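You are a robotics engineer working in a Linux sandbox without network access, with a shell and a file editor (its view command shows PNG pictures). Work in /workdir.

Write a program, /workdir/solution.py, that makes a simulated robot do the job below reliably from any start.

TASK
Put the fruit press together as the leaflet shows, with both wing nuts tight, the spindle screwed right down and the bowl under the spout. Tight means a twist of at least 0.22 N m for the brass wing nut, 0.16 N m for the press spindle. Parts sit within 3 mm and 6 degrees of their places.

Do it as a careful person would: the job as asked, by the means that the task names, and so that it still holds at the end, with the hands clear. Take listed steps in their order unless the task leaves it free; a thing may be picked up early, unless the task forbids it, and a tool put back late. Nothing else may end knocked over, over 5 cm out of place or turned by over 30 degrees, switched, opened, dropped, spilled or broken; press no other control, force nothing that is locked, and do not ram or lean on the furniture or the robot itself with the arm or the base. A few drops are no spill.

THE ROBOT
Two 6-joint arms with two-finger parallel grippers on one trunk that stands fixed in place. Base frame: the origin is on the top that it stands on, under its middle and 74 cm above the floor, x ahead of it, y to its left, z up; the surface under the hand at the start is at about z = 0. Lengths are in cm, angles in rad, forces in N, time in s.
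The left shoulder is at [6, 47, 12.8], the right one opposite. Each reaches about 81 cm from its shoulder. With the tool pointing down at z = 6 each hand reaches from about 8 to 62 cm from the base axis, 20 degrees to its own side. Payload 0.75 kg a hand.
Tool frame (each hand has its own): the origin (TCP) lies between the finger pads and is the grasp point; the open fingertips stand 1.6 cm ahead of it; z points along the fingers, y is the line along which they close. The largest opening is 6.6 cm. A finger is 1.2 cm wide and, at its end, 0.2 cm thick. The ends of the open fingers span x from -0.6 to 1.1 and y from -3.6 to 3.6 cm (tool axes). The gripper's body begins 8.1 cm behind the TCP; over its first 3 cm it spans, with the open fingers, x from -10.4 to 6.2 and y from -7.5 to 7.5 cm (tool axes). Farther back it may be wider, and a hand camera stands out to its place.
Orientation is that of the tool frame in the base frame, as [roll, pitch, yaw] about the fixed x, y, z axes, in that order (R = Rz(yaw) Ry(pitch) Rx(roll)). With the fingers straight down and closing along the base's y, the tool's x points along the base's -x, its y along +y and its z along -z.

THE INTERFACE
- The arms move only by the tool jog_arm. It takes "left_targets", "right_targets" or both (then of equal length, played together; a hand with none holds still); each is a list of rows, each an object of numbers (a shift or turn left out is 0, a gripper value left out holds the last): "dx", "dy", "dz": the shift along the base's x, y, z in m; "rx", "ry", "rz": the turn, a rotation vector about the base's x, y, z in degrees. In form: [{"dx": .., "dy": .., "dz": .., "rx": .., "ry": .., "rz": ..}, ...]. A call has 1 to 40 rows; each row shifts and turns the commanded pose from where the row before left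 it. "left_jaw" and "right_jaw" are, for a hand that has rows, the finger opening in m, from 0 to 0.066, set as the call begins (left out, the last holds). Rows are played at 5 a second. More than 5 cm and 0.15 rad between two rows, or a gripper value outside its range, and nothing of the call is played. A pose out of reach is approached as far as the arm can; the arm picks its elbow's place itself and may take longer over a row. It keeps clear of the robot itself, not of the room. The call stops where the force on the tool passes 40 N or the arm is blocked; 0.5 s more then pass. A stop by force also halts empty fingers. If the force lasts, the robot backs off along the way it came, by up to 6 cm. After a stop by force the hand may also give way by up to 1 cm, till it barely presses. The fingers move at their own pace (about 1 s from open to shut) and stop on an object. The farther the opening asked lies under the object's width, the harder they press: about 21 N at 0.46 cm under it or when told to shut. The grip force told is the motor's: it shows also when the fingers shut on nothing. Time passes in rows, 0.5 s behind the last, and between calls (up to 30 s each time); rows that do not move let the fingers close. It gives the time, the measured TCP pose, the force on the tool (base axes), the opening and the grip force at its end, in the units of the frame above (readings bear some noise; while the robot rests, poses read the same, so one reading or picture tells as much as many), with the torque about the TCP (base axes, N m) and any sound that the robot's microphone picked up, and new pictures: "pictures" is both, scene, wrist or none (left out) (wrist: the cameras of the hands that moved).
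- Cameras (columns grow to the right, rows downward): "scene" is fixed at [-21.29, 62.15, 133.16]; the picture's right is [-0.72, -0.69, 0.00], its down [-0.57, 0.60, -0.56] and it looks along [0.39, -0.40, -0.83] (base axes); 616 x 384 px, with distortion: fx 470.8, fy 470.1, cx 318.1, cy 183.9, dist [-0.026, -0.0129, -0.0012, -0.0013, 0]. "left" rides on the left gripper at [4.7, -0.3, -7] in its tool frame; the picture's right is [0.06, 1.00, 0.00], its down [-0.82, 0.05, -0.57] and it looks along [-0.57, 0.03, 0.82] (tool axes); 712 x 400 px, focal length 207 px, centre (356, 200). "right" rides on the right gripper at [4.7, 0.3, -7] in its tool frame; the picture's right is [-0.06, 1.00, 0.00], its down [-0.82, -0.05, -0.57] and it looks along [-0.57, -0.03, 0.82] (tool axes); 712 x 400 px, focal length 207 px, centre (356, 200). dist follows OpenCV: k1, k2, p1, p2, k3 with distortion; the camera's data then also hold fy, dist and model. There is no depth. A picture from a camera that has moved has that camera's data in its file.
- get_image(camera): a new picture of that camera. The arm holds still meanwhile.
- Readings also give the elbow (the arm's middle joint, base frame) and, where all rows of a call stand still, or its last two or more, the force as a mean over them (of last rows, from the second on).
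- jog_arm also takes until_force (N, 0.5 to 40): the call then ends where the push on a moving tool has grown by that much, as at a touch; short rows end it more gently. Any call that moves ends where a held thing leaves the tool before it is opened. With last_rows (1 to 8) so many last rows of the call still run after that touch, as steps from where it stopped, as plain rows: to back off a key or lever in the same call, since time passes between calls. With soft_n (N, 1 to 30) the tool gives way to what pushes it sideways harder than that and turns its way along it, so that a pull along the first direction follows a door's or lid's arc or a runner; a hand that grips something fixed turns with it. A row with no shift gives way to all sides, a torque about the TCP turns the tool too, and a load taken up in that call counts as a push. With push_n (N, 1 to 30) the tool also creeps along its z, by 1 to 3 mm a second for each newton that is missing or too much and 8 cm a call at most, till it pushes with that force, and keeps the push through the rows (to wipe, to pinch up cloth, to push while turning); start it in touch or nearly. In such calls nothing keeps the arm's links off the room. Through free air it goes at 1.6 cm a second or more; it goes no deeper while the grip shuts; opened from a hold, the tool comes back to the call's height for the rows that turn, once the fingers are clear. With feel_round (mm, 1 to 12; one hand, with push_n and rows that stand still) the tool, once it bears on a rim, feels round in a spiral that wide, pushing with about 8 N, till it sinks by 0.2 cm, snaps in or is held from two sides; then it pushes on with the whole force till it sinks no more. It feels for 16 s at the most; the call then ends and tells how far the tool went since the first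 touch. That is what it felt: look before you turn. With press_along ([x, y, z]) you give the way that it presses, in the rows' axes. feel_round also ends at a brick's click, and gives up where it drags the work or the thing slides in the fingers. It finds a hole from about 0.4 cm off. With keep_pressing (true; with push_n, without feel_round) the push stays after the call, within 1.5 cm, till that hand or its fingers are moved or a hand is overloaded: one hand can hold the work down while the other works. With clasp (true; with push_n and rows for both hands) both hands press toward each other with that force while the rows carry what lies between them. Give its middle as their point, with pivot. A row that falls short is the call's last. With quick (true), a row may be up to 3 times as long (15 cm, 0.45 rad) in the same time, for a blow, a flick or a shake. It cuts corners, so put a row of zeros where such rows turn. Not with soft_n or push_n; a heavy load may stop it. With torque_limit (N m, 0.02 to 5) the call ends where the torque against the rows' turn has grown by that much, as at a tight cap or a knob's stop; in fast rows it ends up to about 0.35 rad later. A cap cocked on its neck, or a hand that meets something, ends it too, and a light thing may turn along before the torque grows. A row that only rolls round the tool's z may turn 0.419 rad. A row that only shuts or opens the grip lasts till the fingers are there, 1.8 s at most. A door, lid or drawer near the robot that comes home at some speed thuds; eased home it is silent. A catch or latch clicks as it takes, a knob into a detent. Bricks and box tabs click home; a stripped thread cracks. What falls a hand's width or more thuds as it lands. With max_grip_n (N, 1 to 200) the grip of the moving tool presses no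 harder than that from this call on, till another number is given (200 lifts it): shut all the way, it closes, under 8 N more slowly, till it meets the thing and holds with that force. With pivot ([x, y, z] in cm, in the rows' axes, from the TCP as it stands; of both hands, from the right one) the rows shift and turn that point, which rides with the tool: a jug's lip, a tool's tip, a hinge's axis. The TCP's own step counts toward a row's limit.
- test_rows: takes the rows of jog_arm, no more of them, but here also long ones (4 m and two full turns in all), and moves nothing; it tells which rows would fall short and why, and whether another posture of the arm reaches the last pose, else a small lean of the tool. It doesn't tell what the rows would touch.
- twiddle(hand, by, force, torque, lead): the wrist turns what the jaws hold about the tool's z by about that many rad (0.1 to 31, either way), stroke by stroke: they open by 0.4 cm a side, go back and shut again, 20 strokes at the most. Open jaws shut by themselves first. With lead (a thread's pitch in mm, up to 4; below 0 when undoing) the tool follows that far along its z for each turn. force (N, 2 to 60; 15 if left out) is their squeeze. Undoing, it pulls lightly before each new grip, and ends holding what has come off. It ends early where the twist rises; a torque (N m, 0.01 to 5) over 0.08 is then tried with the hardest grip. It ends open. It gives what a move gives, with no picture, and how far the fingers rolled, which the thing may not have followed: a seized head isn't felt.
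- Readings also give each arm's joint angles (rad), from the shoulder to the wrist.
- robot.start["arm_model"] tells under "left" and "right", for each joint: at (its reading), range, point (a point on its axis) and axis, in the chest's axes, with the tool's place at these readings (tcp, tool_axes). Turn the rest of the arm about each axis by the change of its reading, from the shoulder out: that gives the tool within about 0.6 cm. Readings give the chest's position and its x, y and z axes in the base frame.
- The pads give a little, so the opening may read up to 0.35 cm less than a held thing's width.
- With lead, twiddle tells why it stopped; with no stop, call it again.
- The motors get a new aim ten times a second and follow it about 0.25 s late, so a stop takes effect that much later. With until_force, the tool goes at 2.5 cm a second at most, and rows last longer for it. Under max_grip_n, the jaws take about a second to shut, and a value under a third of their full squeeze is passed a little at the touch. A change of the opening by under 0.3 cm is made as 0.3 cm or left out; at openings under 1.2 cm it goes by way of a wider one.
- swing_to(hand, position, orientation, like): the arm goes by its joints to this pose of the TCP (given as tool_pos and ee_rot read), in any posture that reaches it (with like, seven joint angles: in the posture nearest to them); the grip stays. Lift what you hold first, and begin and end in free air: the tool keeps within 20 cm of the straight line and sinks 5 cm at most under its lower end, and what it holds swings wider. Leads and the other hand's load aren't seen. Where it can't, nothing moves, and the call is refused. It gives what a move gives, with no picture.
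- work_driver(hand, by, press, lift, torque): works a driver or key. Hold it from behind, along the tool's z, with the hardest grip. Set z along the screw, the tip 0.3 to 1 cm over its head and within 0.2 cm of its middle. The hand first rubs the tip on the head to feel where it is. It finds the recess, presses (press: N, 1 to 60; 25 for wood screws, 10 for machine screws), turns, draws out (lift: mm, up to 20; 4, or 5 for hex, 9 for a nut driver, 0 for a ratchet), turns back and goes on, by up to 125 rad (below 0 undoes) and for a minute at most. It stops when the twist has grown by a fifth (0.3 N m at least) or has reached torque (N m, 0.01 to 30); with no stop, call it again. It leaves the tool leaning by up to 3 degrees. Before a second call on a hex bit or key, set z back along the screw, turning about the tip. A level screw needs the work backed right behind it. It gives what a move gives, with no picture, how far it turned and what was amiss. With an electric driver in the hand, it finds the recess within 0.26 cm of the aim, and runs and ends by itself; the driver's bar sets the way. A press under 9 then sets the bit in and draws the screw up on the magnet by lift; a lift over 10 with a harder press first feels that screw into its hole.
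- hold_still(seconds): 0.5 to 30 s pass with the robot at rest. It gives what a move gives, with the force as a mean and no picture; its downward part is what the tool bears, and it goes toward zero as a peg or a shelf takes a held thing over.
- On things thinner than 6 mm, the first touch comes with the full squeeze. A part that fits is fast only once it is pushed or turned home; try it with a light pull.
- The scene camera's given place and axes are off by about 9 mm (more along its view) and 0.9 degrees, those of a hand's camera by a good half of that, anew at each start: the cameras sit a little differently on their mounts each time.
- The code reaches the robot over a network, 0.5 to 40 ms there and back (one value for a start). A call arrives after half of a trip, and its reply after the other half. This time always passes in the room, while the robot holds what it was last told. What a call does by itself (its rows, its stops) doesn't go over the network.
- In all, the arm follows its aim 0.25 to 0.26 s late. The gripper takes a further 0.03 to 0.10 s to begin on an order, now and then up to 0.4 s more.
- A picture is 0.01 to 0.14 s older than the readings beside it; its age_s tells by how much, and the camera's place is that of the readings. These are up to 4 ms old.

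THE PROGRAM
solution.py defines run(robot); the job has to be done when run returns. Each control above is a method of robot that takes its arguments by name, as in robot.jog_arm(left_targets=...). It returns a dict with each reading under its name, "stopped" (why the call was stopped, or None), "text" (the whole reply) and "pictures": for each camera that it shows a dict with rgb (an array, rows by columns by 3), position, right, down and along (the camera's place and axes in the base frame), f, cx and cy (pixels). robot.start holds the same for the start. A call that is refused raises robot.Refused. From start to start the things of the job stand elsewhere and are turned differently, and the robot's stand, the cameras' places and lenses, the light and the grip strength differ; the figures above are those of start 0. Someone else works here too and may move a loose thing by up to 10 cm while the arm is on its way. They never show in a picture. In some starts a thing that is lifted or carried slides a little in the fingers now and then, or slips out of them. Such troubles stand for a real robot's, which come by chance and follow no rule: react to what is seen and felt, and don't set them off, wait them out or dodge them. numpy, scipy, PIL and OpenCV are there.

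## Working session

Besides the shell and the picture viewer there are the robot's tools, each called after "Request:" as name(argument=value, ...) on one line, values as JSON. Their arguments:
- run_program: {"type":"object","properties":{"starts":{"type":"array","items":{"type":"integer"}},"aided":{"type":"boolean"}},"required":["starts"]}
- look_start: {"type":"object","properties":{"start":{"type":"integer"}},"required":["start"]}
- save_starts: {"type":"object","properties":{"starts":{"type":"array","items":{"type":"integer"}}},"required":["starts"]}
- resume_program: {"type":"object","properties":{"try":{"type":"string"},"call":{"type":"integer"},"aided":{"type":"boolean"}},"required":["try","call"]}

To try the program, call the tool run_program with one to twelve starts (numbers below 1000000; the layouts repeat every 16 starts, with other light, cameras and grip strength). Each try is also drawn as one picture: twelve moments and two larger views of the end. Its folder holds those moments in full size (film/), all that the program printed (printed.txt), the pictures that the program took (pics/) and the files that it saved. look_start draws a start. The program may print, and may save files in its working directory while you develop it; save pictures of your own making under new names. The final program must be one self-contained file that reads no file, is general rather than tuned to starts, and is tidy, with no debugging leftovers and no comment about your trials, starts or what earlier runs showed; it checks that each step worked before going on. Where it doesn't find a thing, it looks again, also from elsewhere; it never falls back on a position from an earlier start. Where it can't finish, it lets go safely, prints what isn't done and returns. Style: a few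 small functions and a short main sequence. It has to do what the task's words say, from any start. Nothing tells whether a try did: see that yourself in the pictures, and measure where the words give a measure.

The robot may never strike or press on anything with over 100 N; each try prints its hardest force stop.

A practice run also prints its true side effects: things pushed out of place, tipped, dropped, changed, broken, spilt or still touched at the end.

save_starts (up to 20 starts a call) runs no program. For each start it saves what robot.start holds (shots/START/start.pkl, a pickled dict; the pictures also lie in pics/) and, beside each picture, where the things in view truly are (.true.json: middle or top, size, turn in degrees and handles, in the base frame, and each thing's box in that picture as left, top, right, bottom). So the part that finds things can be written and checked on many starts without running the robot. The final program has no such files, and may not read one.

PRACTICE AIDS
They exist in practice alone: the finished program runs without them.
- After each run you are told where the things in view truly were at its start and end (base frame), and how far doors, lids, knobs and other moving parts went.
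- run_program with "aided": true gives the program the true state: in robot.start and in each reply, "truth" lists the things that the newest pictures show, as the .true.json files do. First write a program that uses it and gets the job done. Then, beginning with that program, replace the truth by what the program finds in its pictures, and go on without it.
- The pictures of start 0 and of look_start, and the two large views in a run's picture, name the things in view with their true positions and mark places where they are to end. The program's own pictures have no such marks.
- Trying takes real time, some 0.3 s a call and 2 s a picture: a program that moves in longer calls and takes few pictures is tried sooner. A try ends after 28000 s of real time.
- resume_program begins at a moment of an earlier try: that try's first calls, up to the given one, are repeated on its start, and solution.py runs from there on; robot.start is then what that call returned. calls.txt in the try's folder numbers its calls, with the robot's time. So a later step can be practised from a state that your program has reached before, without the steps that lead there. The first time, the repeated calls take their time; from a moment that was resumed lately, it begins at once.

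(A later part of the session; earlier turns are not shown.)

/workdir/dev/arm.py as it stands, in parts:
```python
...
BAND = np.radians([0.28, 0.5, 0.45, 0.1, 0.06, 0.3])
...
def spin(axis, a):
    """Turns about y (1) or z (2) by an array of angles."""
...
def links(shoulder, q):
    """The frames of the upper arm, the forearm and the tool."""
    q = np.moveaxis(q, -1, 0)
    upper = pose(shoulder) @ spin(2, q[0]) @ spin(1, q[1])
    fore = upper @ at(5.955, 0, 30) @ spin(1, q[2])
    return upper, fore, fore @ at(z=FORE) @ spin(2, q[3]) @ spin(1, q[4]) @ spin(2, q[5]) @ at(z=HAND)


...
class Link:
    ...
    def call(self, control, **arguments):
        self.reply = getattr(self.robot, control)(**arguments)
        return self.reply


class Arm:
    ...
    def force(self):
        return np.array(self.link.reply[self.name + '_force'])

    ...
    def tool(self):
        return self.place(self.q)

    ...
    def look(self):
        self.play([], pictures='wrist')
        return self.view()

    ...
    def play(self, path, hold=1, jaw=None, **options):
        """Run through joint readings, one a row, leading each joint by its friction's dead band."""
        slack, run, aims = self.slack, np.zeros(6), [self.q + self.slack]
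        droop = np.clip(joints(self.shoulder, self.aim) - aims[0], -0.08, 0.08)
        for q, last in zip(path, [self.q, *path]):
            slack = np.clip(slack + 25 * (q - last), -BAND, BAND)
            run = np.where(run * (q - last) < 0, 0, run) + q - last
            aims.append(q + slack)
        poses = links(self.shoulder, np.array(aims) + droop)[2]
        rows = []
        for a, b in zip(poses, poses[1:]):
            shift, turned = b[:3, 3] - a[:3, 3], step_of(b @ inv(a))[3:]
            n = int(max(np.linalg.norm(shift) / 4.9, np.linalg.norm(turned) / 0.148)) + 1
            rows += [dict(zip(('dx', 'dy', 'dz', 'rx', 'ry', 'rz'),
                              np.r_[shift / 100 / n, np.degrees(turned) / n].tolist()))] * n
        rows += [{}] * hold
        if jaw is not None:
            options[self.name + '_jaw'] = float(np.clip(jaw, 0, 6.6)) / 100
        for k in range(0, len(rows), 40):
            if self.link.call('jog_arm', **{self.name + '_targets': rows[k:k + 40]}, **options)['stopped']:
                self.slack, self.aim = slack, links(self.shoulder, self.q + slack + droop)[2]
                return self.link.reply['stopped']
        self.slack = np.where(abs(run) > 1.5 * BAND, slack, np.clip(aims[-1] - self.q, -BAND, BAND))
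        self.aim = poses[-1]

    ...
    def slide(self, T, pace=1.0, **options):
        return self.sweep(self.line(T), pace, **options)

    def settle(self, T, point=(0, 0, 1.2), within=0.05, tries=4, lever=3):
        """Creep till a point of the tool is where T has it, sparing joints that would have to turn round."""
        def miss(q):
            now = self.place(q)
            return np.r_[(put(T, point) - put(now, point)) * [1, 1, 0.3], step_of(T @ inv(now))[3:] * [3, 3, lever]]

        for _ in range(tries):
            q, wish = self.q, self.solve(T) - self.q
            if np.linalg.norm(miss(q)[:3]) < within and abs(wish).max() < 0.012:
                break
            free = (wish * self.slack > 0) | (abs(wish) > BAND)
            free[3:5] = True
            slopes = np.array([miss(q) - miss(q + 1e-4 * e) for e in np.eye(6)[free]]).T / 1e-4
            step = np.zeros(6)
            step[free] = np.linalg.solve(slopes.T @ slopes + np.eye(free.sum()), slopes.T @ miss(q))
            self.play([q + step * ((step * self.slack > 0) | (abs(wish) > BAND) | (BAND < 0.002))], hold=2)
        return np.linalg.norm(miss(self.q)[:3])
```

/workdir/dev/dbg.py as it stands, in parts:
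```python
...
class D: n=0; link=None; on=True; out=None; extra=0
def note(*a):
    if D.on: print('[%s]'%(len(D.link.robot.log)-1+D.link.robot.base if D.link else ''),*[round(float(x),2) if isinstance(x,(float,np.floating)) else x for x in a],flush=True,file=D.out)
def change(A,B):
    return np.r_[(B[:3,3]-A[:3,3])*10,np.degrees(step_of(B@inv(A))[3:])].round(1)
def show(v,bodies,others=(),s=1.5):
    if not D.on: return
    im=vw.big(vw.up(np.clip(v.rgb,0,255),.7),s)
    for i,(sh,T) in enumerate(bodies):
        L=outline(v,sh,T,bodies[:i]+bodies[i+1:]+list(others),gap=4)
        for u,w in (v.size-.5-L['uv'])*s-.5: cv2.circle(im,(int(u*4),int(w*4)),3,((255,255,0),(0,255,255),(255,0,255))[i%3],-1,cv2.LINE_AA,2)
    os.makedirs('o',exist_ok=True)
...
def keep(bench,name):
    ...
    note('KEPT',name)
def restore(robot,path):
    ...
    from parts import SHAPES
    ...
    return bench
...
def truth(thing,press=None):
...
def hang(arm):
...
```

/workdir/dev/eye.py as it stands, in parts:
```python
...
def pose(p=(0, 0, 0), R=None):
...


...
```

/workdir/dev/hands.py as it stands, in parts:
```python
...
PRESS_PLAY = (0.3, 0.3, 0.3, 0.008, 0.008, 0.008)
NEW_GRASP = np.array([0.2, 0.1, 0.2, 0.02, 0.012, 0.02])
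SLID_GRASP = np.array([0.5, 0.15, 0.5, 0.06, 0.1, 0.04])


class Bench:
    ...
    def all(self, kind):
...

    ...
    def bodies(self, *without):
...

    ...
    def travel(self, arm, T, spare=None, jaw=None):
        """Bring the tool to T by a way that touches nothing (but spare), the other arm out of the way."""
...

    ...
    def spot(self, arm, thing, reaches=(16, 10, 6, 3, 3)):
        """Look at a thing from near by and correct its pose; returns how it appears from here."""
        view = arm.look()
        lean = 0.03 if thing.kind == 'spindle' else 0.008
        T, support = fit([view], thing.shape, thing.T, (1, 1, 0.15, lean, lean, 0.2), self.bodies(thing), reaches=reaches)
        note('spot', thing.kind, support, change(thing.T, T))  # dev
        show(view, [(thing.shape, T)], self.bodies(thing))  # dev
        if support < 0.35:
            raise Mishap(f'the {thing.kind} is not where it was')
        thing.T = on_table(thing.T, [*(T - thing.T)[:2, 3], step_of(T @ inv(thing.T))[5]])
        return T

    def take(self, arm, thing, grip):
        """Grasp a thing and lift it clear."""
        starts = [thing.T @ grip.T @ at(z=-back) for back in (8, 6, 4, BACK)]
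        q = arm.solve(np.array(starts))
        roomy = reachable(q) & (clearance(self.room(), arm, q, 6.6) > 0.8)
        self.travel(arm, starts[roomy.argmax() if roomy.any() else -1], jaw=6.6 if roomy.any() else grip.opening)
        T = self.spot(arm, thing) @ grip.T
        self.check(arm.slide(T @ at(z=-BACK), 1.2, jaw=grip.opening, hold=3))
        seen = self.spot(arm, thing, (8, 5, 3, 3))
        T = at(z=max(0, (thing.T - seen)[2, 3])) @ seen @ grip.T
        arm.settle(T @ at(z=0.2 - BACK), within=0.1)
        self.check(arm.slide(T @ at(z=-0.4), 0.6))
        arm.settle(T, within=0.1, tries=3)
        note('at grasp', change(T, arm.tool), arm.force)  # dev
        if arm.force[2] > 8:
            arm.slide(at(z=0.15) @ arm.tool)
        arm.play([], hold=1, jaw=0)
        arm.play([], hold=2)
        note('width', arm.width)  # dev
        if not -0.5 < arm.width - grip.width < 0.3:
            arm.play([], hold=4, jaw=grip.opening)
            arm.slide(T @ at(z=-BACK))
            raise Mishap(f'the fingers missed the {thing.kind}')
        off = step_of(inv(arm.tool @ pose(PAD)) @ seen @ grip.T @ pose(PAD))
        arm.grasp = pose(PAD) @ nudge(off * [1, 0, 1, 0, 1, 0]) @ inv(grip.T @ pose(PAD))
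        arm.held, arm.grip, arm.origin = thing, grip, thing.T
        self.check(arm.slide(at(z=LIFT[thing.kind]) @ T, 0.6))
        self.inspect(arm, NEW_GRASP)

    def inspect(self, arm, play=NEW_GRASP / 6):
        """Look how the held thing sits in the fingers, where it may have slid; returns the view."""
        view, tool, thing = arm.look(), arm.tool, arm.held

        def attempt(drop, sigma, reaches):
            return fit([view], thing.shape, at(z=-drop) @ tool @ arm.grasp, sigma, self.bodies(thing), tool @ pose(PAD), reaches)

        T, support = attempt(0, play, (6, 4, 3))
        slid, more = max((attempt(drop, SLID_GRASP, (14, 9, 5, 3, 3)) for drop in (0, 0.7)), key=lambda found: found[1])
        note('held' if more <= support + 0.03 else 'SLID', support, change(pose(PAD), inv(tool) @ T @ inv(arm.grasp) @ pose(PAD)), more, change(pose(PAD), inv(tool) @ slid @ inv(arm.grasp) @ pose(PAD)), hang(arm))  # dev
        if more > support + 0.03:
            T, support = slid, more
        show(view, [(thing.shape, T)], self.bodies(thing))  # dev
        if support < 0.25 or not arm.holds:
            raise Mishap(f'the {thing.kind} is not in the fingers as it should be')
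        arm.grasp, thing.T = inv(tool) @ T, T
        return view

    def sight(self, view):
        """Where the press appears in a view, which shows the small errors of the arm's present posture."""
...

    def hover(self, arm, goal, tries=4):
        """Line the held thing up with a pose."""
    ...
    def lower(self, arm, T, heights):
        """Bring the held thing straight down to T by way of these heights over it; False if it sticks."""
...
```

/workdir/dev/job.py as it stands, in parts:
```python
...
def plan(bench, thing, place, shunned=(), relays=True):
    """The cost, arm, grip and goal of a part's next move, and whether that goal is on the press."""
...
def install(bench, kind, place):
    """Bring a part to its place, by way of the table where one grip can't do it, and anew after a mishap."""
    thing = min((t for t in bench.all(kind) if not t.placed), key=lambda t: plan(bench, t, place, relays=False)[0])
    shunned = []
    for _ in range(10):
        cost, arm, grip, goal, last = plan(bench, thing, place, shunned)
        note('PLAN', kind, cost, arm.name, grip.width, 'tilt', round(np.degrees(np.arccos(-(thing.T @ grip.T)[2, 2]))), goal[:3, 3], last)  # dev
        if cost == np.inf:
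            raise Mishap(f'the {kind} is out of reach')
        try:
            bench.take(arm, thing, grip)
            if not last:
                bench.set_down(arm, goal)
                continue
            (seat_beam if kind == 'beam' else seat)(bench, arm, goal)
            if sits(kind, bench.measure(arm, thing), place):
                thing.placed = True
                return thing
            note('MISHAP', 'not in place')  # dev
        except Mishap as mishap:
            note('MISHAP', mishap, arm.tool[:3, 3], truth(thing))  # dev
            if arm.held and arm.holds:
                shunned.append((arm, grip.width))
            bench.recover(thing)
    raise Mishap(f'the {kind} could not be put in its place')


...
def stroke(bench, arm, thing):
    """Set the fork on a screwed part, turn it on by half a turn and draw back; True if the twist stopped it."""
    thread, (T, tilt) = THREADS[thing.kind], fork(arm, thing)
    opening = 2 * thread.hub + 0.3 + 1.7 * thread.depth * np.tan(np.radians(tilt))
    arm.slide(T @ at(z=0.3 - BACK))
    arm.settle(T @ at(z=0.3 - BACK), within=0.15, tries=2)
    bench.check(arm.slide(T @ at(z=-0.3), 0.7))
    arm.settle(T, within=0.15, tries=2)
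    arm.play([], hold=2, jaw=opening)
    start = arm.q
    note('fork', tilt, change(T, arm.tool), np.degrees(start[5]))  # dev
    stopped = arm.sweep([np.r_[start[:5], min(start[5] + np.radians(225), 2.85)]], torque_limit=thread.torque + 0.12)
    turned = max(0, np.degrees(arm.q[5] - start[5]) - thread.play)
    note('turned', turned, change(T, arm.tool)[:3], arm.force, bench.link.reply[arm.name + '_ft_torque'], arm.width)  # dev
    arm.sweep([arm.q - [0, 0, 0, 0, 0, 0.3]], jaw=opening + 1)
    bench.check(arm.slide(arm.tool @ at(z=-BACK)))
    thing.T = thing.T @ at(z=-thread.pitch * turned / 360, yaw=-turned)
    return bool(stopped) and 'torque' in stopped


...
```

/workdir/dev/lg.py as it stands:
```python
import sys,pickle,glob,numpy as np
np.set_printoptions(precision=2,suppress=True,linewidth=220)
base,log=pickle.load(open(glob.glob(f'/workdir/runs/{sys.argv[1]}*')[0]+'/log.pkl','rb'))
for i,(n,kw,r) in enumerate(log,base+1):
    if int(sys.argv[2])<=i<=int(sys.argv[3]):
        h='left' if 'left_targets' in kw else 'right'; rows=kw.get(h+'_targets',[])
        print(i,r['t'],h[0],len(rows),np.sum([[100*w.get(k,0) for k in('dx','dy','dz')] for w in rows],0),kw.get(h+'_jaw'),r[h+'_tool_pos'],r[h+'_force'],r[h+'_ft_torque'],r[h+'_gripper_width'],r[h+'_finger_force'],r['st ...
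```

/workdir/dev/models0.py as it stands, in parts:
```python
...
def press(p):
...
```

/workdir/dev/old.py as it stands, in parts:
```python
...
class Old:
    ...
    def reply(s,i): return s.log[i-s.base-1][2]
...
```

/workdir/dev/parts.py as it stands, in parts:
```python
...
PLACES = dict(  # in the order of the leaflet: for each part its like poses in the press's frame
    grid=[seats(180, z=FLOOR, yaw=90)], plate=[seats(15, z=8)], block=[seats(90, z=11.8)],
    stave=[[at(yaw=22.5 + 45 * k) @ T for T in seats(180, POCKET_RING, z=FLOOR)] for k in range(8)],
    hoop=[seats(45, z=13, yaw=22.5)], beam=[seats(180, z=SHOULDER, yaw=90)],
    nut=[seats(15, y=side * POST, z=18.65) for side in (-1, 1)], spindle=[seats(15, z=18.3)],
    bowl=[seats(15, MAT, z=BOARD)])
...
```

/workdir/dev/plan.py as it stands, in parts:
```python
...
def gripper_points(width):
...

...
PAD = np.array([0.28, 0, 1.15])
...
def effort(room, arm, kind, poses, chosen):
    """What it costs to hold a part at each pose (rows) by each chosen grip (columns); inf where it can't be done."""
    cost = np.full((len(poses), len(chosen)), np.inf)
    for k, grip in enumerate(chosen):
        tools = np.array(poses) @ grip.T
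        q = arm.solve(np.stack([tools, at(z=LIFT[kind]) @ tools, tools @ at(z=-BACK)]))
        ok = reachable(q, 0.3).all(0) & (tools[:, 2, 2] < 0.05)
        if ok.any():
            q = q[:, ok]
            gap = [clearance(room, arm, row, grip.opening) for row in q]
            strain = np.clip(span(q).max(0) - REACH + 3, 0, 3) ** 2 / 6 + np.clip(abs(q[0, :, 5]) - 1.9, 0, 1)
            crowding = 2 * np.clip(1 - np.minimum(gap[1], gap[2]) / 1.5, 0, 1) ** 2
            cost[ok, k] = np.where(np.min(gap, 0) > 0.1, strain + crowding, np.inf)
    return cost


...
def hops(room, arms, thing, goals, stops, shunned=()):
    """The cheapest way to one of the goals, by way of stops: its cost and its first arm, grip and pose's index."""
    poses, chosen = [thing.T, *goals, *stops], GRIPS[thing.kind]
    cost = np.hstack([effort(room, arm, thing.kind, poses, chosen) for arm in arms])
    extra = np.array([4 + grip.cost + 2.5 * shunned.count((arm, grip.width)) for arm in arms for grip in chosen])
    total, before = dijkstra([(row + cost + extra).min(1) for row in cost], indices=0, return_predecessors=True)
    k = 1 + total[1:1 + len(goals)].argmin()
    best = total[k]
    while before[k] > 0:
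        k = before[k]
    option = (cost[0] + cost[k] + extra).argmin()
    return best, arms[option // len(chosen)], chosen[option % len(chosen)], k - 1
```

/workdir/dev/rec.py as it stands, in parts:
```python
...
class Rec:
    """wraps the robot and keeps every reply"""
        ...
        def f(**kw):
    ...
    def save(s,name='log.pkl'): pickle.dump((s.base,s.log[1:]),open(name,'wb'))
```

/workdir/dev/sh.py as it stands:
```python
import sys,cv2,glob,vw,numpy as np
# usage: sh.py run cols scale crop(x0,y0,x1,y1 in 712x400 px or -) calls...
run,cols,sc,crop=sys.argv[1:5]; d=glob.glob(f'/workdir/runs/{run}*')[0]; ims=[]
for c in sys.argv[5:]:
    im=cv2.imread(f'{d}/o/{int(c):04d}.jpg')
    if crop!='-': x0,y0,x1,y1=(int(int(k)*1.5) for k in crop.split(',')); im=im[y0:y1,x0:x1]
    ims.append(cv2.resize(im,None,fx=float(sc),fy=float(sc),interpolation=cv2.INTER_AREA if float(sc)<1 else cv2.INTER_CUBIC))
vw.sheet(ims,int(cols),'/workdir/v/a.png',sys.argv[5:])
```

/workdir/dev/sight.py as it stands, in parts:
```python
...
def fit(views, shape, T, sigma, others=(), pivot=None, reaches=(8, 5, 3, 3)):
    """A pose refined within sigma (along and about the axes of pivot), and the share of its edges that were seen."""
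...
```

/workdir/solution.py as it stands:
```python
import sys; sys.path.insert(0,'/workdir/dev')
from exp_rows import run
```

```bash
cd /workdir; awk -v a=815 -v b=868 -F'[][]' '$2>=a && $2<=b' runs/025_start4/notes.txt | grep -v travel | cut -c1-170 ; awk -v a=1010 -v b=1050 -F'[][]' '$2>=a && $2<=b' runs/025_start4/notes.txt | grep -v travel | cut -c1-170; cd dev; python3 lg.py 025_start4 1030 1037 | cut -c1-170; cat dims.py
```

```text
[815] spot spindle 0.54 [-0.2 -0.2 -2.5 -0.6 -1.  -0.4]
[818] at grasp [-0.5 -0.  -0.1  0.1 -0.   0.1] [0.4 0.2 1.5]
[820] width 1.29
[822] held 0.53 [ 0.1 -0.3 -0.3 -0.1 -0.1  0. ] 0.53 [ 0.2 -0.2  0.2  0.  -2.1 -0.1] hang -0.9 t89
[824] held 0.43 [-0.6  0.1  0.4 -0.   0.   0. ] 0.46 [-0.9  0.5  0.7 -0.8  0.1 -0. ] hang -0.4 t1
[824] press 0.5 [ 0.4  0.2  1.7  0.  -0.   0.1]
[826] hover [-0.5  0.1  0.9 -0.   0.1  0.4] T [-0.2  0.  23.4] y93 t0 f19.8
[827] SLID 0.48 [ 0.2 -0.1 -0.   0.1  0.  -0.1] 0.51 [ 0.6 -0.6 -0.7  1.2  1.4 -0.5] hang -0.3 t0
[827] press 0.42 [ 0.1  0.7  1.4  0.1  0.  -0. ]
[831] hover [-0.4  0.   1.   0.1 -0.3 -0.1] T [-0.2  0.1 22.7] y94 t2 f19.0
[832] lower -0.15 [-0.6  1.1  3.9  0.6 -0.3  0. ] [-0.8 -0.5 -1.2] T [-0.2  0.2 22.2] y94 t2 f18.5
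[834] held 0.45 [-0.1 -0.1  0.   0.1  0.  -0.1] 0.46 [-0.9 -0.6  0.9  0.7 -1.1 -0.7] hang -0.4 t2
[838] hover [ 0.2  0.5  0.1  0.6 -0.1 -0. ] T [-0.1  0.1 22.6] y94 t2 f18.9
[839] lower -0.15 [ 1.1 -0.9  1.7  0.3 -0.1  0.2] [-0.7 -1.4  3.3] T [-0.1  0.  21.9] y91 t0 f18.3
[840] lower -0.3 [ 1.5 -1.2  1.8 -0.2 -0.9 -0.1] [-0.3 -3.1  4.2] T [-0.1  0.  21.9] y91 t0 f18.3
[842] caught 0.8 [ 0.6  0.9 -2.4]
[844] SLID 0.44 [ 1.3 -0.1  0.7  0.1  0.  -0.1] 0.48 [ 1.8 -0.1  0.1  1.   1.5 -0.3] hang -0.5 t1
[849] hover [-0.2 -1.6  1.2 -0.2 -1.   0.1] T [-0.3  0.  22.8] y92 t3 f19.0
[850] lower -0.15 [-1.5 -0.1  2.9  0.8 -0.3 -0.1] [0.5 1.3 0.1] T [-0.4  0.1 22.1] y92 t3 f18.3
[851] lower -0.3 [ 1.4 -1.4  2.3 -0.2 -0.  -0.2] [-4.2 -7.4  2.2] T [-0.1  0.  22. ] y82 t4 f18.2
[853] caught 0.86 [ 0.1 -0.9 -3.6]
[855] SLID 0.42 [ 0.1 -0.2 -0.1  0.  -0.  -0.1] 0.48 [ 4.6  0.1 -4.  -0.   2.7  0.3] hang -0.5 t3
[860] hover [ 0.  -0.4 -2.4  0.   0.1 -0.1] T [ 0.6  0.1 22.6] y82 t6 f18.8
[861] lower -0.15 [-0.3 -0.2  2.1  0.2  0.1 -0.1] [ 0.  -0.8  1.8] T [ 0.5  0.1 22.3] y82 t6 f18.4
[862] lower -0.3 [-0.1  0.2  2.   0.1 -0.9  0.2] [-1.1 -1.9  5.6] T [ 0.5  0.1 22.3] y83 t7 f18.4
[864] caught 0.41 [ 0.4 -1.1 -3.2]
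[867] !! '' None ['heard: thud, thud']
[868] press 0.46 [ 0.1 -0.3  1.7 -0.   0.   0.2]
[868] measure spindle 0.17 [ 0.21 -0.29 18.98] 90.44 3.34 T [ -2.4 -46.7   1.1] y176 t90 f0.0
[868] MISHAP the spindle is not where it was put [38.04  0.53 23.32] T [ 38.6 -46.7   1.1] y176 t90 f0.0
[1015] fork 22 [ 1.2 -0.1 -1.1 -0.1  0.1  0.1] -94.64
[1016] turned 194.07 [-2.9 -0.2 -4.7] [-3.7  3.9 -3.2] [-0.05, 0.09, 0.12] 3.28
[1020] press 0.35 [-0.1  0.8  2.2 -0.  -0.1  0. ]
[1020] measure spindle 0.62 [-0.06  0.04 15.67] 40.72 0.47 T [-0.1  0.  19.3] y41 t0 f15.7
[1024] fork 20 [ 0.1  0.7 -2.5  0.3  0.1  0.1] -92.38
[1025] turned 193.88 [-1.6  0.7 -7.7] [-3.6  3.4 -1.2] [-0.01, 0.08, 0.09] 3.19
[1029] press 0.41 [-0.5  0.5  1.7  0.   0.1  0.1]
[1029] measure spindle 0.38 [-0.12  0.08 15.58] -170.89 0.5 T [-0.1  0.  19. ] y-70 t0 f15.4
[1035] !! '' stopped in row 2 (left hand): the force on the tool passed its limit at 44 N (the readings are from after the stop); the commanded pose is now the measured o
[1036] fork 20 [ 4.2  7.3 25.9 -1.9 -2.   0.7] -60.66
[1037] turned 63.12 [ 2.8  5.2 16.2] [-0.1 -1.2 -1.5] [0.05, 0.04, 0.07] 3.19
[1041] press 0.46 [ 0.2 -2.3 -0.7  0.1  0.1  0. ]
[1041] measure spindle 0.35 [-0.08  0.17 15.53] 102.7 0.45 
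[1049] fork 20 [-0.3 -0.5  0.9 -0.3 -0.6 -0.3] -154.05
[1050] !! '' stopped in row 16 (left hand): the torque grew by the amount asked; the commanded pose is now the measured one []
[1050] turned 71.69 [-13.8  -4.4 -10.6] [-2.9  4.2 -1.5] [-0.06, -0.01, 0.01] 2.88
1030 2100.0 l 10 [ 0.42 -0.61 -0.83] None [40.32, 0.31, 24.7] [-4.7, 4.6, 1.4] [0.17, 0.04, 0.04] 4.2 0.3 None
1031 2101.1 l 3 [ 0.04  0.32 -0.1 ] None [40.32, 0.35, 24.68] [0.4, -4.6, 9.4] [0.2, 0.13, 0.04] 4.17 0.0 None
1032 2102.2 l 3 [-0.04  0.27 -0.1 ] None [40.23, 0.59, 24.69] [-2.3, 2.4, 1.6] [-0.05, 0.02, 0.02] 4.17 0.1 None
1033 2104.2 l 7 [ 0.59 -0.61 -2.8 ] None [41.11, 0.68, 24.64] [-2.2, 3.5, 23.5] [0.6, 0.27, -0.03] 4.23 0.4 None
1034 2105.3 l 3 [-0.46 -0.62 -2.51] None [41.26, 0.7, 24.6] [-10.2, 15.3, 25.9] [0.71, 0.05, -0.08] 4.17 0.1 None
1035 2106.2 l 3 [-0.63 -0.51 -2.47] None [41.21, 0.73, 24.68] [-3.5, 3.5, -1.4] [0.0, -0.04, 0.03] 4.2 0.1 stopped in row 2 (left hand): the force on the tool passed its 
1036 2107.3 l 2 [0 0 0] 0.03180624338077798 [41.24, 0.67, 24.72] [0.0, 0.4, 0.5] [0.07, 0.02, 0.02] 3.19 0.2 None
1037 2110.8 l 34 [0. 0. 0.] None [41.12, 0.5, 23.88] [-0.1, -1.2, -1.5] [0.05, 0.04, 0.07] 3.19 0.1 None
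"""fit shape numbers to 'measure' views, with the true places as priors. usage: dims.py kind runs..."""
from old import *
import re
from scipy.optimize import least_squares
np.set_printoptions(precision=2,suppress=True,linewidth=200)
M=dict(
 grid=(lambda p:box(p['l0'],p['w'],p['z'],p['h'],WOOD)+both(lambda T:box(p['l1'],p['w'],p['z'],p['h'],WOOD,T@at(0,p['y']))+box(p['rw'],p['rl'],0,p['z'],WOOD,T@at(p['x']))),dict(l0=10.6,w=1.4,z=.77,h=1.6,l1=7.14,y=3.49,rw=1.18,rl=8.8,x=2.45)),
 block=(lambda p:box(p['a'],p['a'],p['z'],p['h'],BROWN),dict(a=4.6,z=0,h=2.4)),
 stave=(lambda p:box(p['t'],p['w'],0,p['h'],WOOD),dict(t=1.2,w=4.4,h=8)),
)
def press_xy(b):
    p=b.press.T[:2,3]; return np.array([31+5*round((p[0]-31)/5),5*round(p[1]/5)])
def data(kind,runs):
    out=[]
    for r in runs:
        d=glob.glob(f'/workdir/runs/{r}')[0]; txt=open(d+'/notes.txt').read()
        for m in re.finditer(r'\[(\d+)\] measure %s.*\n\[\d+\] KEPT (\w+)'%kind,txt):
            o=Old(r,m.group(2)); b=o.b; i=int(m.group(1)); v=o.view(i)
            seen=b.sight([v]); v.T=b.press.T@inv(seen)@v.T
            tr=[t for t in o.reply(i)['truth'] if kind in t['name']]
            th=min([t for t in b.all(kind) if t.placed],key=lambda t:np.linalg.norm(t.middle-b.arms[v.arm.name=='right'].tool[:3,3]))
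            L=inv(b.press.T)@th.T; xy=press_xy(b)
            if not tr: continue
            t=min(tr,key=lambda t:np.linalg.norm(np.array(t['centre'][:2])-xy-L[:2,3]))
            if np.linalg.norm(np.array(t['centre'][:2])-xy-L[:2,3])>.6 or t['tilt']>0: continue
            out.append((v,b.press.T@at(*(np.array(t['centre'][:2])-xy),t['foot_top_z'][0],yaw_of(L)),b.bodies(th)))
    return out
def run(kind,items):
    fn,par=M[kind]; par=dict(par); p0=dict(par); keys=list(par); n=len(keys); X=np.zeros((len(items),4))
    sig=np.array([.04,.04,.04,.05])
    for reach,blur in ((6,2),(4,1.3),(3,1),(3,.8),(3,.8)):
        sh=Shape(fn(par)); dE=[(Shape(fn({**par,q:par[q]+1e-3})).edges[:,:6]-sh.edges[:,:6])/1e-3 for q in keys]; rows=[]
        for k,(v,T0,oth) in enumerate(items):
            T=pose(T0[:3,3]+X[k,:3],spin(2,X[k,3])[:3,:3]@T0[:3,:3]); L=outline(v,sh,T,oth); off,mer=find_edges(v,L,reach)
            P=put(T,L['local']); G=np.stack([((v.pixels(P+e*1e-3)-L['uv'])*L['normal']).sum(1)/1e-3 for e in np.eye(3)],1)
            J=np.zeros((len(P),n+X.size))
            for q,d in enumerate(dE):
                d=d[L['index']]; J[:,q]=(((d[:,:3]*(1-L['share'][:,None])+d[:,3:]*L['share'][:,None])@T[:3,:3].T)*G).sum(1)
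            J[:,n+4*k:n+4*k+3]=G; J[:,n+4*k+3]=np.cross(P-T[:3,3],G)[:,2]; rows.append((J,off,mer))
        pw=np.r_[np.full(n,1/.1**2),np.tile(1/sig**2,len(items))]; pr=np.r_[[p0[q]-par[q] for q in keys],-X.ravel()]; x=np.zeros(len(pw))
        for _ in range(6):
            H=np.diag(pw); g=pw*(pr-x); st=np.zeros(3)
            for J,off,mer in rows:
                r,w=match(off,mer,J@x,blur); st+=[len(w),w.sum(),(w*r*r).sum()]; w=w/blur**2/6; H+=J.T@(J*w[:,None]); g+=J.T@(w*r)
            x+=np.linalg.solve(H,g)
        for q,k in enumerate(keys): par[k]+=x[q]
        X+=x[n:].reshape(-1,4)
    print(kind,len(items),{k:round(float(v),3) for k,v in par.items()},'support',round(st[1]/st[0],2),'rms',round(np.sqrt(st[2]/st[1]),2),'mm',10*X[:,:3].mean(0),10*X[:,:3].std(0))
if __name__=='__main__':
    for kind in sys.argv[1].split(','): run(kind,data(kind,sys.argv[2:]))
```

```bash
cd /workdir; grep -h "measure \(hoop\|beam\|bowl\)" runs/02[45]*/notes.txt | cut -c1-150; awk -v a=135 -v b=142 -F'[][]' '$2>=a && $2<=b' runs/025_start4/notes.txt | grep -v travel | cut -c1-170; grep -h "measure stave" runs/025*/notes.txt | awk '{print $4}' | sort -n | head -8 | tr '\n' ' '; cd dev; python3 sh.py 025_start0 1 0.8 - 532
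```

```text
[532] measure hoop 0.51 [-0.14  0.07 13.47] 22.91 3.21 T [ 0.   0.1 13.9] y158 t0 f13.0
[392] measure hoop 0.5 [-0.2   0.09 13.09] 22.25 1.44 T [-0.2  0.  13.9] y-22 t0 f13.0
[428] measure beam 0.6 [ 0.09 -0.08 16.54] -89.82 0.2 T [ 0.1  0.  17.6] y90 t0 f16.5
[384] measure hoop 0.45 [-0.03  0.31 13.27] 22.09 1.82 T [ 0.1  0.1 13.9] y113 t0 f13.0
[445] measure beam 0.63 [ 0.09 -0.02 16.56] 89.96 0.32 T [ 0.1 -0.1 17.6] y-90 t0 f16.5
[992] measure bowl 0.62 [-12.82   0.06   1.45] -1.25 0.46 T [-12.7   0.    3.1] y19 t0 f1.4
[383] measure hoop 0.62 [-0.11  0.2  13.04] 22.46 0.62 T [-0.1  0.2 13.9] y157 t0 f13.0
[441] measure beam 0.6 [-0.02  0.09 16.75] 89.83 0.43 T [-0.1  0.1 17.6] y-90 t0 f16.5
[1172] measure bowl 0.61 [-12.78  -0.01   1.43] -0.25 0.26 T [-12.7   0.    3.1] y-141 t0 f1.4
[459] measure hoop 0.59 [-0.22  0.   13.1 ] 157.44 0.53 T [-0.2  0.  13.9] y-23 t0 f13.0
[492] measure beam 0.54 [-0.    0.13 16.52] 90.31 0.24 T [ 0.   0.1 17.6] y-90 t0 f16.5
[1135] measure bowl 0.53 [-12.77   0.13   1.49] -0.14 0.65 T [-12.6   0.1   3.1] y11 t0 f1.4
[424] measure hoop 0.69 [ 0.12 -0.02 12.99] -68.27 0.36 T [ 0.1  0.  13.9] y22 t0 f13.0
[524] measure beam 0.63 [ 0.08  0.13 16.47] 90.52 0.51 T [ 0.1  0.1 17.6] y90 t0 f16.5
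[136] hover [ 2.4 -0.5 -1.5 -0.4 -0.  -0.1] T [ 2.9 -6.4 12. ] y-67 t0 f8.0
[137] lower 0.8 [ 0.1  1.1  8.6  0.2  0.  -0.1] [ 5.2 -4.8  0.2] T [ 2.7 -6.3 11.2] y-67 t1 f7.2
[138] lower -0.15 [ 0.4  0.5  0.4  0.1 -0.1  0.2] [ 3.9 -4.9  2.6] T [ 2.7 -6.3 10.4] y-67 t1 f6.4
[141] press 0.6 [-0.5  0.3  2.5 -0.1 -0.3  0.1]
[141] measure stave 0.59 [ 2.66 -6.19  6.41] 118.08 1.06 T [ 2.7 -6.3 10.4] y-67 t0 f6.4
[141] MISHAP not in place
[141] PLAN stave 5.59 right 1.2 tilt 16 [ 2.61 -6.29  6.4 ] True
0.59 0.59 0.59 0.6 0.61 0.61 0.61 0.62 
```

View /workdir/v/a.png

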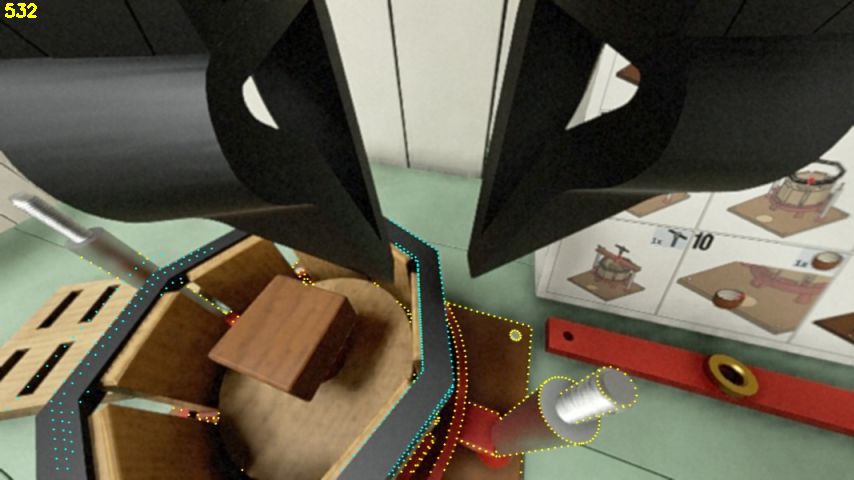

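```bash
cd /workdir/dev; python3 - <<'E'
import re
def sub(f,a,b,n=1):
    s=open(f).read(); assert s.count(a)>=1,(f,a); open(f,'w').write(s.replace(a,b) if n==0 else s.replace(a,b,n))
sub('arm.py',"""            if self.link.call('jog_arm', **{self.name + '_targets': rows[k:k + 40]}, **options)['stopped']:
                self.slack, self.aim = slack, links(self.shoulder, self.q + slack + droop)[2]
                return self.link.reply['stopped']
""","""            reply = self.link.call('jog_arm', **{self.name + '_targets': rows[k:k + 40]}, **options)
            if reply['stopped'] or 'out of reach' in reply['text']:
                self.slack, self.aim = slack, links(self.shoulder, self.q + slack + droop)[2]
                return reply['stopped'] or 'the arm fell short'
""")
sub('arm.py',"""            self.play([q + step * ((step * self.slack > 0) | (abs(wish) > BAND) | (BAND < 0.002))], hold=2)
""","""            if self.play([q + step * ((step * self.slack > 0) | (abs(wish) > BAND) | (BAND < 0.002))], hold=2):
                break
""")
sub('arm.py',"""        """+'"""'+"""Creep till a point of the tool is where T has it, sparing joints that would have to turn round."""+'"""'+"""
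""","""        """+'"""'+"""Creep till a point of the tool is where T has it, sparing joints that would have to turn round.

        Returns how far it stays off. Where something is in the way, the arm isn't pushed on."""+'"""'+"""
""")
sub('arm.py',"""            if np.linalg.norm(miss(q)[:3]) < within and abs(wish).max() < 0.012:
                break
""","""            if np.linalg.norm(miss(q)[:3]) < within and abs(wish).max() < 0.012 or np.linalg.norm(self.force) > 17:
                break
""")
sub('arm.py',"        return np.linalg.norm(miss(self.q)[:3])","        return np.linalg.norm(put(T, point) - put(self.tool, point))")
sub('plan.py',"""            cost[ok, k] = np.where(np.min(gap, 0) > 0.1, strain + crowding, np.inf)
""","""            hand = np.einsum('nij,kj->nki', tools[ok, :3, :3], gripper_points(grip.opening)) + tools[ok, None, :3, 3]
            cramp = 2.5 * np.clip(13.5 - np.linalg.norm(hand - [*arm.shoulder[:2], 8], axis=2).min(1), 0, 3)
            cost[ok, k] = np.where(np.min(gap, 0) > 0.1, strain + crowding + cramp, np.inf)
""")
sub('plan.py',"""    extra = np.array([4 + grip.cost + 2.5 * shunned.count((arm, grip.width)) for arm in arms for grip in chosen])
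""","""    extra = np.array([4 + grip.cost + sum(1.5 * (g.width == grip.width) + 3 * (abs(g.T - grip.T)[:3, :3].max() < 0.3)
                                          for a, g in shunned if a is arm) for arm in arms for grip in chosen])
""")
sub('hands.py',"""SLID_GRASP = np.array([0.5, 0.15, 0.5, 0.06, 0.1, 0.04])
""","""SLID_GRASP = np.array([0.03, 0.03, 0.6, 0.02, 0.08, 0.02])
ANY_GRASP = np.array([0.5, 0.15, 0.5, 0.06, 0.1, 0.04])
""")
sub('hands.py',"NEW_GRASP = np.array([0.2, 0.1, 0.2, 0.02, 0.012, 0.02])","NEW_GRASP = np.array([0.1, 0.1, 0.15, 0.02, 0.012, 0.02])")
s=open('hands.py').read()
a=s.index("        def attempt(drop, sigma, reaches):"); b=s.index("        show(view, [(thing.shape, T)], self.bodies(thing))  # dev\n        if support < 0.25")
s=s[:a]+'''        pads = tool @ pose(PAD) @ spin(1, np.arctan2(-tool[2, 0], -tool[2, 2]))

        def attempt(drop, sigma, doubt):
            T, support = fit([view], thing.shape, at(z=-drop) @ tool @ arm.grasp, sigma, self.bodies(thing), pads,
                             (14, 9, 5, 3, 3) if doubt else (6, 4, 3))
            return T, support - doubt

        fits = [attempt(0, play, 0), attempt(0, SLID_GRASP, 0.03), attempt(0.7, SLID_GRASP, 0.03), attempt(0.3, ANY_GRASP, 0.1)]
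        T, support = max(fits, key=lambda found: found[1])
        note('held' if T is fits[0][0] else 'SLID', np.array([f[1] for f in fits]), change(np.eye(4), inv(pads) @ T @ inv(tool @ arm.grasp) @ pads), hang(arm))  # dev
'''+s[b:]
s=s.replace("view, tool, thing = arm.look(), arm.tool, arm.held\n\n","view, tool, thing = arm.look(), arm.tool, arm.held\n")
s=s.replace("def inspect(self, arm, play=NEW_GRASP / 6):","def inspect(self, arm, play=NEW_GRASP / 5):")
s=s.replace('''        arm.settle(T, within=0.1, tries=3)
        note('at grasp', change(T, arm.tool), arm.force)  # dev
        if arm.force[2] > 8:
            arm.slide(at(z=0.15) @ arm.tool)
        arm.play([], hold=1, jaw=0)
        arm.play([], hold=2)
''','''        arrived = arm.settle(T, within=0.1, tries=3) < 0.5
        note('at grasp', change(T, arm.tool), arm.force)  # dev
        if arm.force[2] > 8:
            arm.slide(at(z=0.15) @ arm.tool)
        if arrived:
            arm.play([], hold=1, jaw=0)
            arm.play([], hold=2)
''')
open('hands.py','w').write(s)
sub('job.py',"""            if arm.held and arm.holds:
                shunned.append((arm, grip.width))
""","""            if 'is not where' not in str(mishap) and (arm.holds or not arm.held):
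                shunned.append((arm, grip))
""")
E
cat > exp.py <<'E'
from job import *
from rec import Rec
import traceback
def run(robot):
    robot=Rec(robot); D.out=open('notes.txt','w')
    b=restore(robot,'/workdir/runs/025_start4/nut1t.pkl')
    try:
        t=b.all('spindle')[0]; place=PLACES['spindle'][0]
        cost,arm,grip,goal,last=plan(b,t,place); b.take(arm,t,grip)
        above=at(z=1.5)@goal
        b.travel(arm,b.press.T@above@inv(arm.grasp))
        b.hover(arm,b.sight(b.inspect(arm))@above,1)
        seen=b.sight(b.inspect(arm)); T=seen@goal
        def tell(tag): note(tag,change(T,arm.tool@arm.grasp),arm.force,b.link.reply[arm.name+'_ft_torque'],truth(t,b.press))
        b.hover(arm,at(z=.8)@T); b.lower(arm,T,[-.15]); tell('in'); b.T=T; keep(b,'in')
        def pull():
            for k in range(3):
                arm.slide(at(z=.7)@arm.tool,.4); tell(' up')
                if (arm.tool@arm.grasp-T)[2,3]>.45: return False
            return True
        for yaw,push in ((0,0),(-15,0),(-35,0),(0,.4),(0,.8),(0,1.3)):
            b.hover(arm,at(z=.8)@T); b.lower(arm,T,[-.15]); tell('in')
            if yaw: arm.slide(T@at(yaw=yaw,z=-.2)@inv(arm.grasp),.3); tell('turn %d'%yaw)
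            if push: arm.slide(at(z=-push)@arm.tool,.3); tell('push %.1f'%push)
            if pull(): break
            b.inspect(arm)
    except Exception: traceback.print_exc(file=D.out); note(b.link.reply['text'][:300])
    robot.save()
E
sed -i 's/exp_rows/exp/' ../solution.py; grep KEPT ../runs/025_start4/notes.txt | tail -6
```

```text
[656] KEPT nut0t
[680] KEPT nut1
[810] KEPT nut1t
[939] KEPT spindle0
[1108] KEPT spindle0t
[1135] KEPT bowl0
```

Request:
resume_program(try="025_start4", call=810, aided=true)

```text
start 4: the program ran to its end; ended at 1724 s after 47 calls; force stops 1, the hardest at 60 N; side effects: press screw is still touched; picture: runs/027_start4/film.png
truly, at the start (base frame, cm): press stave middle [45.9, 31.1, 4.6], turned -83.0 degrees; press stave middle [46.4, 27.1, 4.6], turned -83.0 degrees; press stave middle [46.9, 23.2, 4.6], turned -83.0 degrees; press stave middle [47.3, 19.2, 4.6], turned -83.0 degrees; press stave middle [52.5, 31.9, 4.6], turned -83.0 degrees; press stave middle [52.9, 27.9, 4.6], turned -83.0 degrees; press stave middle [53.4, 23.9, 4.6], turned -83.0 degrees; press stave middle [53.9, 20.0, 4.6], turned -83.0 degrees; press hoop middle [51.1, 47.8, 0.9], turned -171.0 degrees; drain grid middle [30.2, 25.6, 0.8], turned -137.0 degrees; pressing plate middle [35.8, -27.1, 1.9], turned 166.0 degrees; packing block middle [16.7, -13.3, 1.2], turned 50.0 degrees; cross beam middle [50.8, -33.4, 1.1], turned -94.0 degrees; cider bowl middle [19.8, -29.4, 1.7], turned 9.0 degrees; brass wing nut middle [29.6, -39.6, 1.1], turned -76.0 degrees; brass wing nut middle [34.2, -41.4, 1.1], turned 91.0 degrees
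truly, at the end (base frame, cm): press stave middle [38.4, -6.3, 10.4], turned -111.0 degrees; press stave middle [38.4, 6.2, 10.4], turned -67.0 degrees; press stave middle [47.3, -2.6, 10.4], turned 157.0 degrees; press stave middle [43.6, -6.3, 10.4], turned -68.0 degrees; press stave middle [34.8, -2.6, 10.4], turned -157.0 degrees; press stave middle [47.2, 2.6, 10.4], turned -158.0 degrees; press stave middle [43.6, 6.3, 10.4], turned -112.0 degrees; press hoop middle [40.8, 0.0, 13.9], turned -23.0 degrees; pressing plate middle [40.9, 0.0, 9.9], turned 164.0 degrees; packing block middle [41.0, 0.0, 13.0], turned 0.0 degrees; cross beam middle [40.9, 0.0, 17.6], turned -90.0 degrees; cider bowl middle [19.8, -29.4, 1.7], turned 9.0 degrees; brass wing nut middle [41.0, -11.8, 19.0], turned -16.0 degrees; brass wing nut middle [41.0, 11.8, 18.9], turned -156.0 degrees; press spindle middle [40.8, -0.1, 22.0], turned 52.0 degrees; stave holder middle [49.8, 25.6, 1.1], turned -84.0 degrees
```

```bash
cd /workdir; grep -v "travel\|press" runs/027*/notes.txt | cut -c1-170
```

```text
[813] spot spindle 0.62 [ 2.2  3.5 -2.6 -1.  -1.6  0.7]
[815] spot spindle 0.55 [ 0.2  0.1 -2.7 -0.7 -0.9 -0.4]
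[818] at grasp [-0.1 -0.  -0.2 -0.1  0.   0.5] [ 0.2 -0.1  0.2]
[820] width 1.29
[822] held [0.54 0.51 0.52 0.44] [-0.2 -0.3  0.  -0.1 -0.1  0.4] hang -0.9 t90
[824] held [0.44 0.42 0.37 0.36] [-0.2  0.2 -0.2 -0.   0.  -0. ] hang -0.4 t1
[826] hover [ 0.5  0.2  1.7  0.  -0.2 -0. ] T [-0.2  0.  23.5] y93 t0 f19.9
[827] SLID [0.46 0.48 0.29 0.42] [ 0.3 -0.5  0.2  1.   1.   0.3] hang -0.5 t0
[832] hover [-0.2  2.1  2.1  0.9 -0.3  0. ] T [-0.2  0.2 22.8] y93 t2 f19.1
[833] lower -0.15 [ 0.6 -0.6  3.4  0.6 -0.5 -0.1] [ 0.  -0.3 -0.2] T [-0.1  0.  22.2] y93 t2 f18.5
[833] in [ 0.6 -0.6  3.4  0.6 -0.5 -0.1] [ 0.  -0.3 -0.2] [0.04, 0.01, -0.02] T [-0.1  0.  22.2] y93 t2 f18.5
[833] KEPT in
[835] hover [ 0.4 -0.  -0.1  0.1  0.1 -0.2] T [-0.1  0.  22.6] y92 t1 f18.9
[836] lower -0.15 [ 0.7 -0.5  0.2 -0.1 -0.2 -0.3] [-0.4 -1.1  0.9] T [-0.1  0.  21.9] y93 t0 f18.3
[836] in [ 0.7 -0.5  0.2 -0.1 -0.2 -0.3] [-0.4 -1.1  0.9] [-0.14, 0.15, -0.07] T [-0.1  0.  21.9] y93 t0 f18.3
[837]  up [ 0.1 -0.7  2.4 -0.4  0.2 -0.3] [ 0.4 -1.3 -2.7] [0.06, 0.03, 0.04] T [-0.1  0.  22.1] y93 t0 f18.4
[838]  up [-0.2  0.4  7.1 -0.6 -0.   0. ] [-0.6  0.4 -3.5] [0.01, -0.06, 0.0] T [-0.2  0.1 22.6] y93 t0 f18.9
[839] held [0.5  0.48 0.26 0.4 ] [-0.2  0.1  0.  -0.   0.  -0. ] hang -0.4 t0
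[842] hover [ 0.2 -0.1 -0.1 -0.2 -0.3 -0.2] T [-0.2  0.1 22.6] y93 t1 f19.0
[843] lower -0.15 [ 1.  -0.3  0.5  0.  -0.3  0.1] [0.6 3.3 1.4] T [-0.1  0.  21.9] y91 t0 f18.3
[843] in [ 1.  -0.3  0.5  0.  -0.3  0.1] [0.6 3.3 1.4] [-0.07, 0.15, -0.08] T [-0.1  0.  21.9] y91 t0 f18.3
[844] turn -15 [ -0.2  -0.8   2.2  -0.1   0.5 -14.4] [-1.8 -6.1 -2. ] [-0.05, -0.08, 0.03] T [-0.2  0.1 21.9] y74 t1 f18.3
[845]  up [ -1.7   1.    4.9  -0.2   1.  -14.5] [-0.7 -4.1 -2. ] [0.01, 0.04, -0.05] T [-0.2  0.2 22.2] y75 t0 f18.6
[846] SLID [0.46 0.46 0.47 0.41] [-0.6  0.2  1.3 -0.6 -1.2 -0.2] hang -0.6 t0
[851] hover [ 0.5  1.1  2.6  0.5 -0.3  0.7] T [-0.2  0.1 22.9] y83 t1 f19.2
[852] lower -0.15 [-2.  -0.8  4.3  0.7  0.1 -0.1] [0.8 1.  2.8] T [-0.5  0.  22.2] y82 t1 f18.6
[852] in [-2.  -0.8  4.3  0.7  0.1 -0.1] [0.8 1.  2.8] [-0.02, 0.02, -0.04] T [-0.5  0.  22.2] y82 t1 f18.6
[854] !! '' stopped in row 3 (right hand): the force on the tool passed its limit at 60 N (the readings are from after the stop); the commanded pose is now the measured o
[854] turn -35 [  2.1  -0.3   0.    3.   -2.  -26.4] [0.5 0.9 0.9] [-0.28, 0.14, -0.06] T [-0.1  0.  21.9] y53 t0 f18.3
[855]  up [  1.8  -1.   -0.1   2.1  -1.8 -26. ] [ 3.7  7.2 -1.4] [-0.25, 0.12, -0.04] T [-0.1  0.  21.9] y53 t0 f18.3
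[856]  up [  1.2  -1.2   0.1   1.1  -1.5 -25.1] [ 6.   8.3 -5.7] [-0.14, 0.01, -0.02] T [-0.1  0.  21.9] y53 t0 f18.3
[857]  up [  0.9  -2.2   1.7   1.2  -1.6 -25.2] [ 5.5 11.  -2. ] [0.19, -0.18, -0.03] T [-0.2 -0.1 22. ] y52 t2 f18.3
```

```bash
cd /workdir/dev; cat > exp.py <<'E'
from job import *
from rec import Rec
import traceback
def run(robot):
    robot=Rec(robot); D.out=open('notes.txt','w')
    b=restore(robot,'/workdir/runs/027_start4/in.pkl')
    try:
        t=b.all('spindle')[0]; arm=[a for a in b.arms if a.held][0]; T=b.T
        def tell(tag): note(tag,change(T,arm.tool@arm.grasp),arm.force,b.link.reply[arm.name+'_ft_torque'],truth(t,b.press))
        def pull():
            for k in range(3):
                arm.slide(at(z=.7)@arm.tool,.4); tell(' up')
                if (arm.tool@arm.grasp-T)[2,3]>.3: return False
            return True
        for n in (1,2,3,4,6):
            b.lower(arm,T,[-.15,-.15]); tell('in')
            for k in range(n): arm.slide(at(z=-.4)@arm.tool,.3); tell('push')
            arm.slide(at(z=.4*n)@arm.tool,.3); tell('relax')
            if pull(): break
    except Exception: traceback.print_exc(file=D.out); note(b.link.reply['text'][:300])
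    robot.save()
E
grep -h -B3 caught ../runs/025_start[24]/notes.txt ../runs/02[23]*/notes.txt | grep "lower\|caught" | cut -c1-150
```

```text
[816] lower -0.15 [-0.8 -0.9  0.8  0.2  0.1  0.1] [-0.4  0.6  1. ] 
[817] lower -0.3 [ 0.2 -0.9  0.8  0.2 -0.6 -0.2] [-4.1 -6.1  0.5] 
[819] caught 0.03 [-3.3 -4.7 -5.5]
[839] lower -0.15 [ 1.1 -0.9  1.7  0.3 -0.1  0.2] [-0.7 -1.4  3.3] T [-0.1  0.  21.9] y91 t0 f18.3
[840] lower -0.3 [ 1.5 -1.2  1.8 -0.2 -0.9 -0.1] [-0.3 -3.1  4.2] T [-0.1  0.  21.9] y91 t0 f18.3
[842] caught 0.8 [ 0.6  0.9 -2.4]
[850] lower -0.15 [-1.5 -0.1  2.9  0.8 -0.3 -0.1] [0.5 1.3 0.1] T [-0.4  0.1 22.1] y92 t3 f18.3
[851] lower -0.3 [ 1.4 -1.4  2.3 -0.2 -0.  -0.2] [-4.2 -7.4  2.2] T [-0.1  0.  22. ] y82 t4 f18.2
[853] caught 0.86 [ 0.1 -0.9 -3.6]
[861] lower -0.15 [-0.3 -0.2  2.1  0.2  0.1 -0.1] [ 0.  -0.8  1.8] T [ 0.5  0.1 22.3] y82 t6 f18.4
[862] lower -0.3 [-0.1  0.2  2.   0.1 -0.9  0.2] [-1.1 -1.9  5.6] T [ 0.5  0.1 22.3] y83 t7 f18.4
[864] caught 0.41 [ 0.4 -1.1 -3.2]
[932] lower -0.15 [ 0.5  0.4  1.4  0.2 -0.3 -0.3] [-0.1  2.3  2.9] T [-0.1  0.  21.9] y134 t0 f18.3
[933] lower -0.3 [ 0.8  0.6  1.4  0.3 -0.5 -0.2] [-0.2  0.6  5.5] T [-0.1  0.  21.9] y134 t0 f18.3
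[935] caught 0.04 [-0.7 -2.5 -4.4]
```

Request:
resume_program(try="027_start4", call=833, aided=true)

```text
start 4: the program ran to its end; ended at 1730 s after 37 calls; force stops 0; side effects: press screw is still touched; picture: runs/028_start4/film.png
truly, at the start (base frame, cm): press stave middle [45.9, 31.1, 4.6], turned -83.0 degrees; press stave middle [46.4, 27.1, 4.6], turned -83.0 degrees; press stave middle [46.9, 23.2, 4.6], turned -83.0 degrees; press stave middle [47.3, 19.2, 4.6], turned -83.0 degrees; press stave middle [52.5, 31.9, 4.6], turned -83.0 degrees; press stave middle [52.9, 27.9, 4.6], turned -83.0 degrees; press stave middle [53.4, 23.9, 4.6], turned -83.0 degrees; press stave middle [53.9, 20.0, 4.6], turned -83.0 degrees; press hoop middle [51.1, 47.8, 0.9], turned -171.0 degrees; drain grid middle [30.2, 25.6, 0.8], turned -137.0 degrees; pressing plate middle [35.8, -27.1, 1.9], turned 166.0 degrees; packing block middle [16.7, -13.3, 1.2], turned 50.0 degrees; cross beam middle [50.8, -33.4, 1.1], turned -94.0 degrees; cider bowl middle [19.8, -29.4, 1.7], turned 9.0 degrees; brass wing nut middle [29.6, -39.6, 1.1], turned -76.0 degrees; brass wing nut middle [34.2, -41.4, 1.1], turned 91.0 degrees
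truly, at the end (base frame, cm): press stave middle [38.4, -6.3, 10.4], turned -111.0 degrees; press stave middle [38.4, 6.2, 10.4], turned -67.0 degrees; press stave middle [47.3, -2.6, 10.4], turned 157.0 degrees; press stave middle [43.6, -6.3, 10.4], turned -68.0 degrees; press stave middle [34.8, -2.6, 10.4], turned -157.0 degrees; press stave middle [47.2, 2.6, 10.4], turned -158.0 degrees; press stave middle [43.6, 6.3, 10.4], turned -112.0 degrees; press hoop middle [40.8, 0.0, 13.9], turned -23.0 degrees; pressing plate middle [40.9, 0.0, 9.9], turned 164.0 degrees; packing block middle [41.0, 0.0, 13.0], turned 0.0 degrees; cross beam middle [40.9, 0.0, 17.6], turned -90.0 degrees; cider bowl middle [19.8, -29.4, 1.7], turned 9.0 degrees; brass wing nut middle [41.0, -11.8, 19.0], turned -16.0 degrees; brass wing nut middle [41.0, 11.8, 18.9], turned -155.0 degrees; press spindle middle [41.0, 0.0, 22.8], turned 96.0 degrees; stave holder middle [49.8, 25.6, 1.1], turned -84.0 degrees
```

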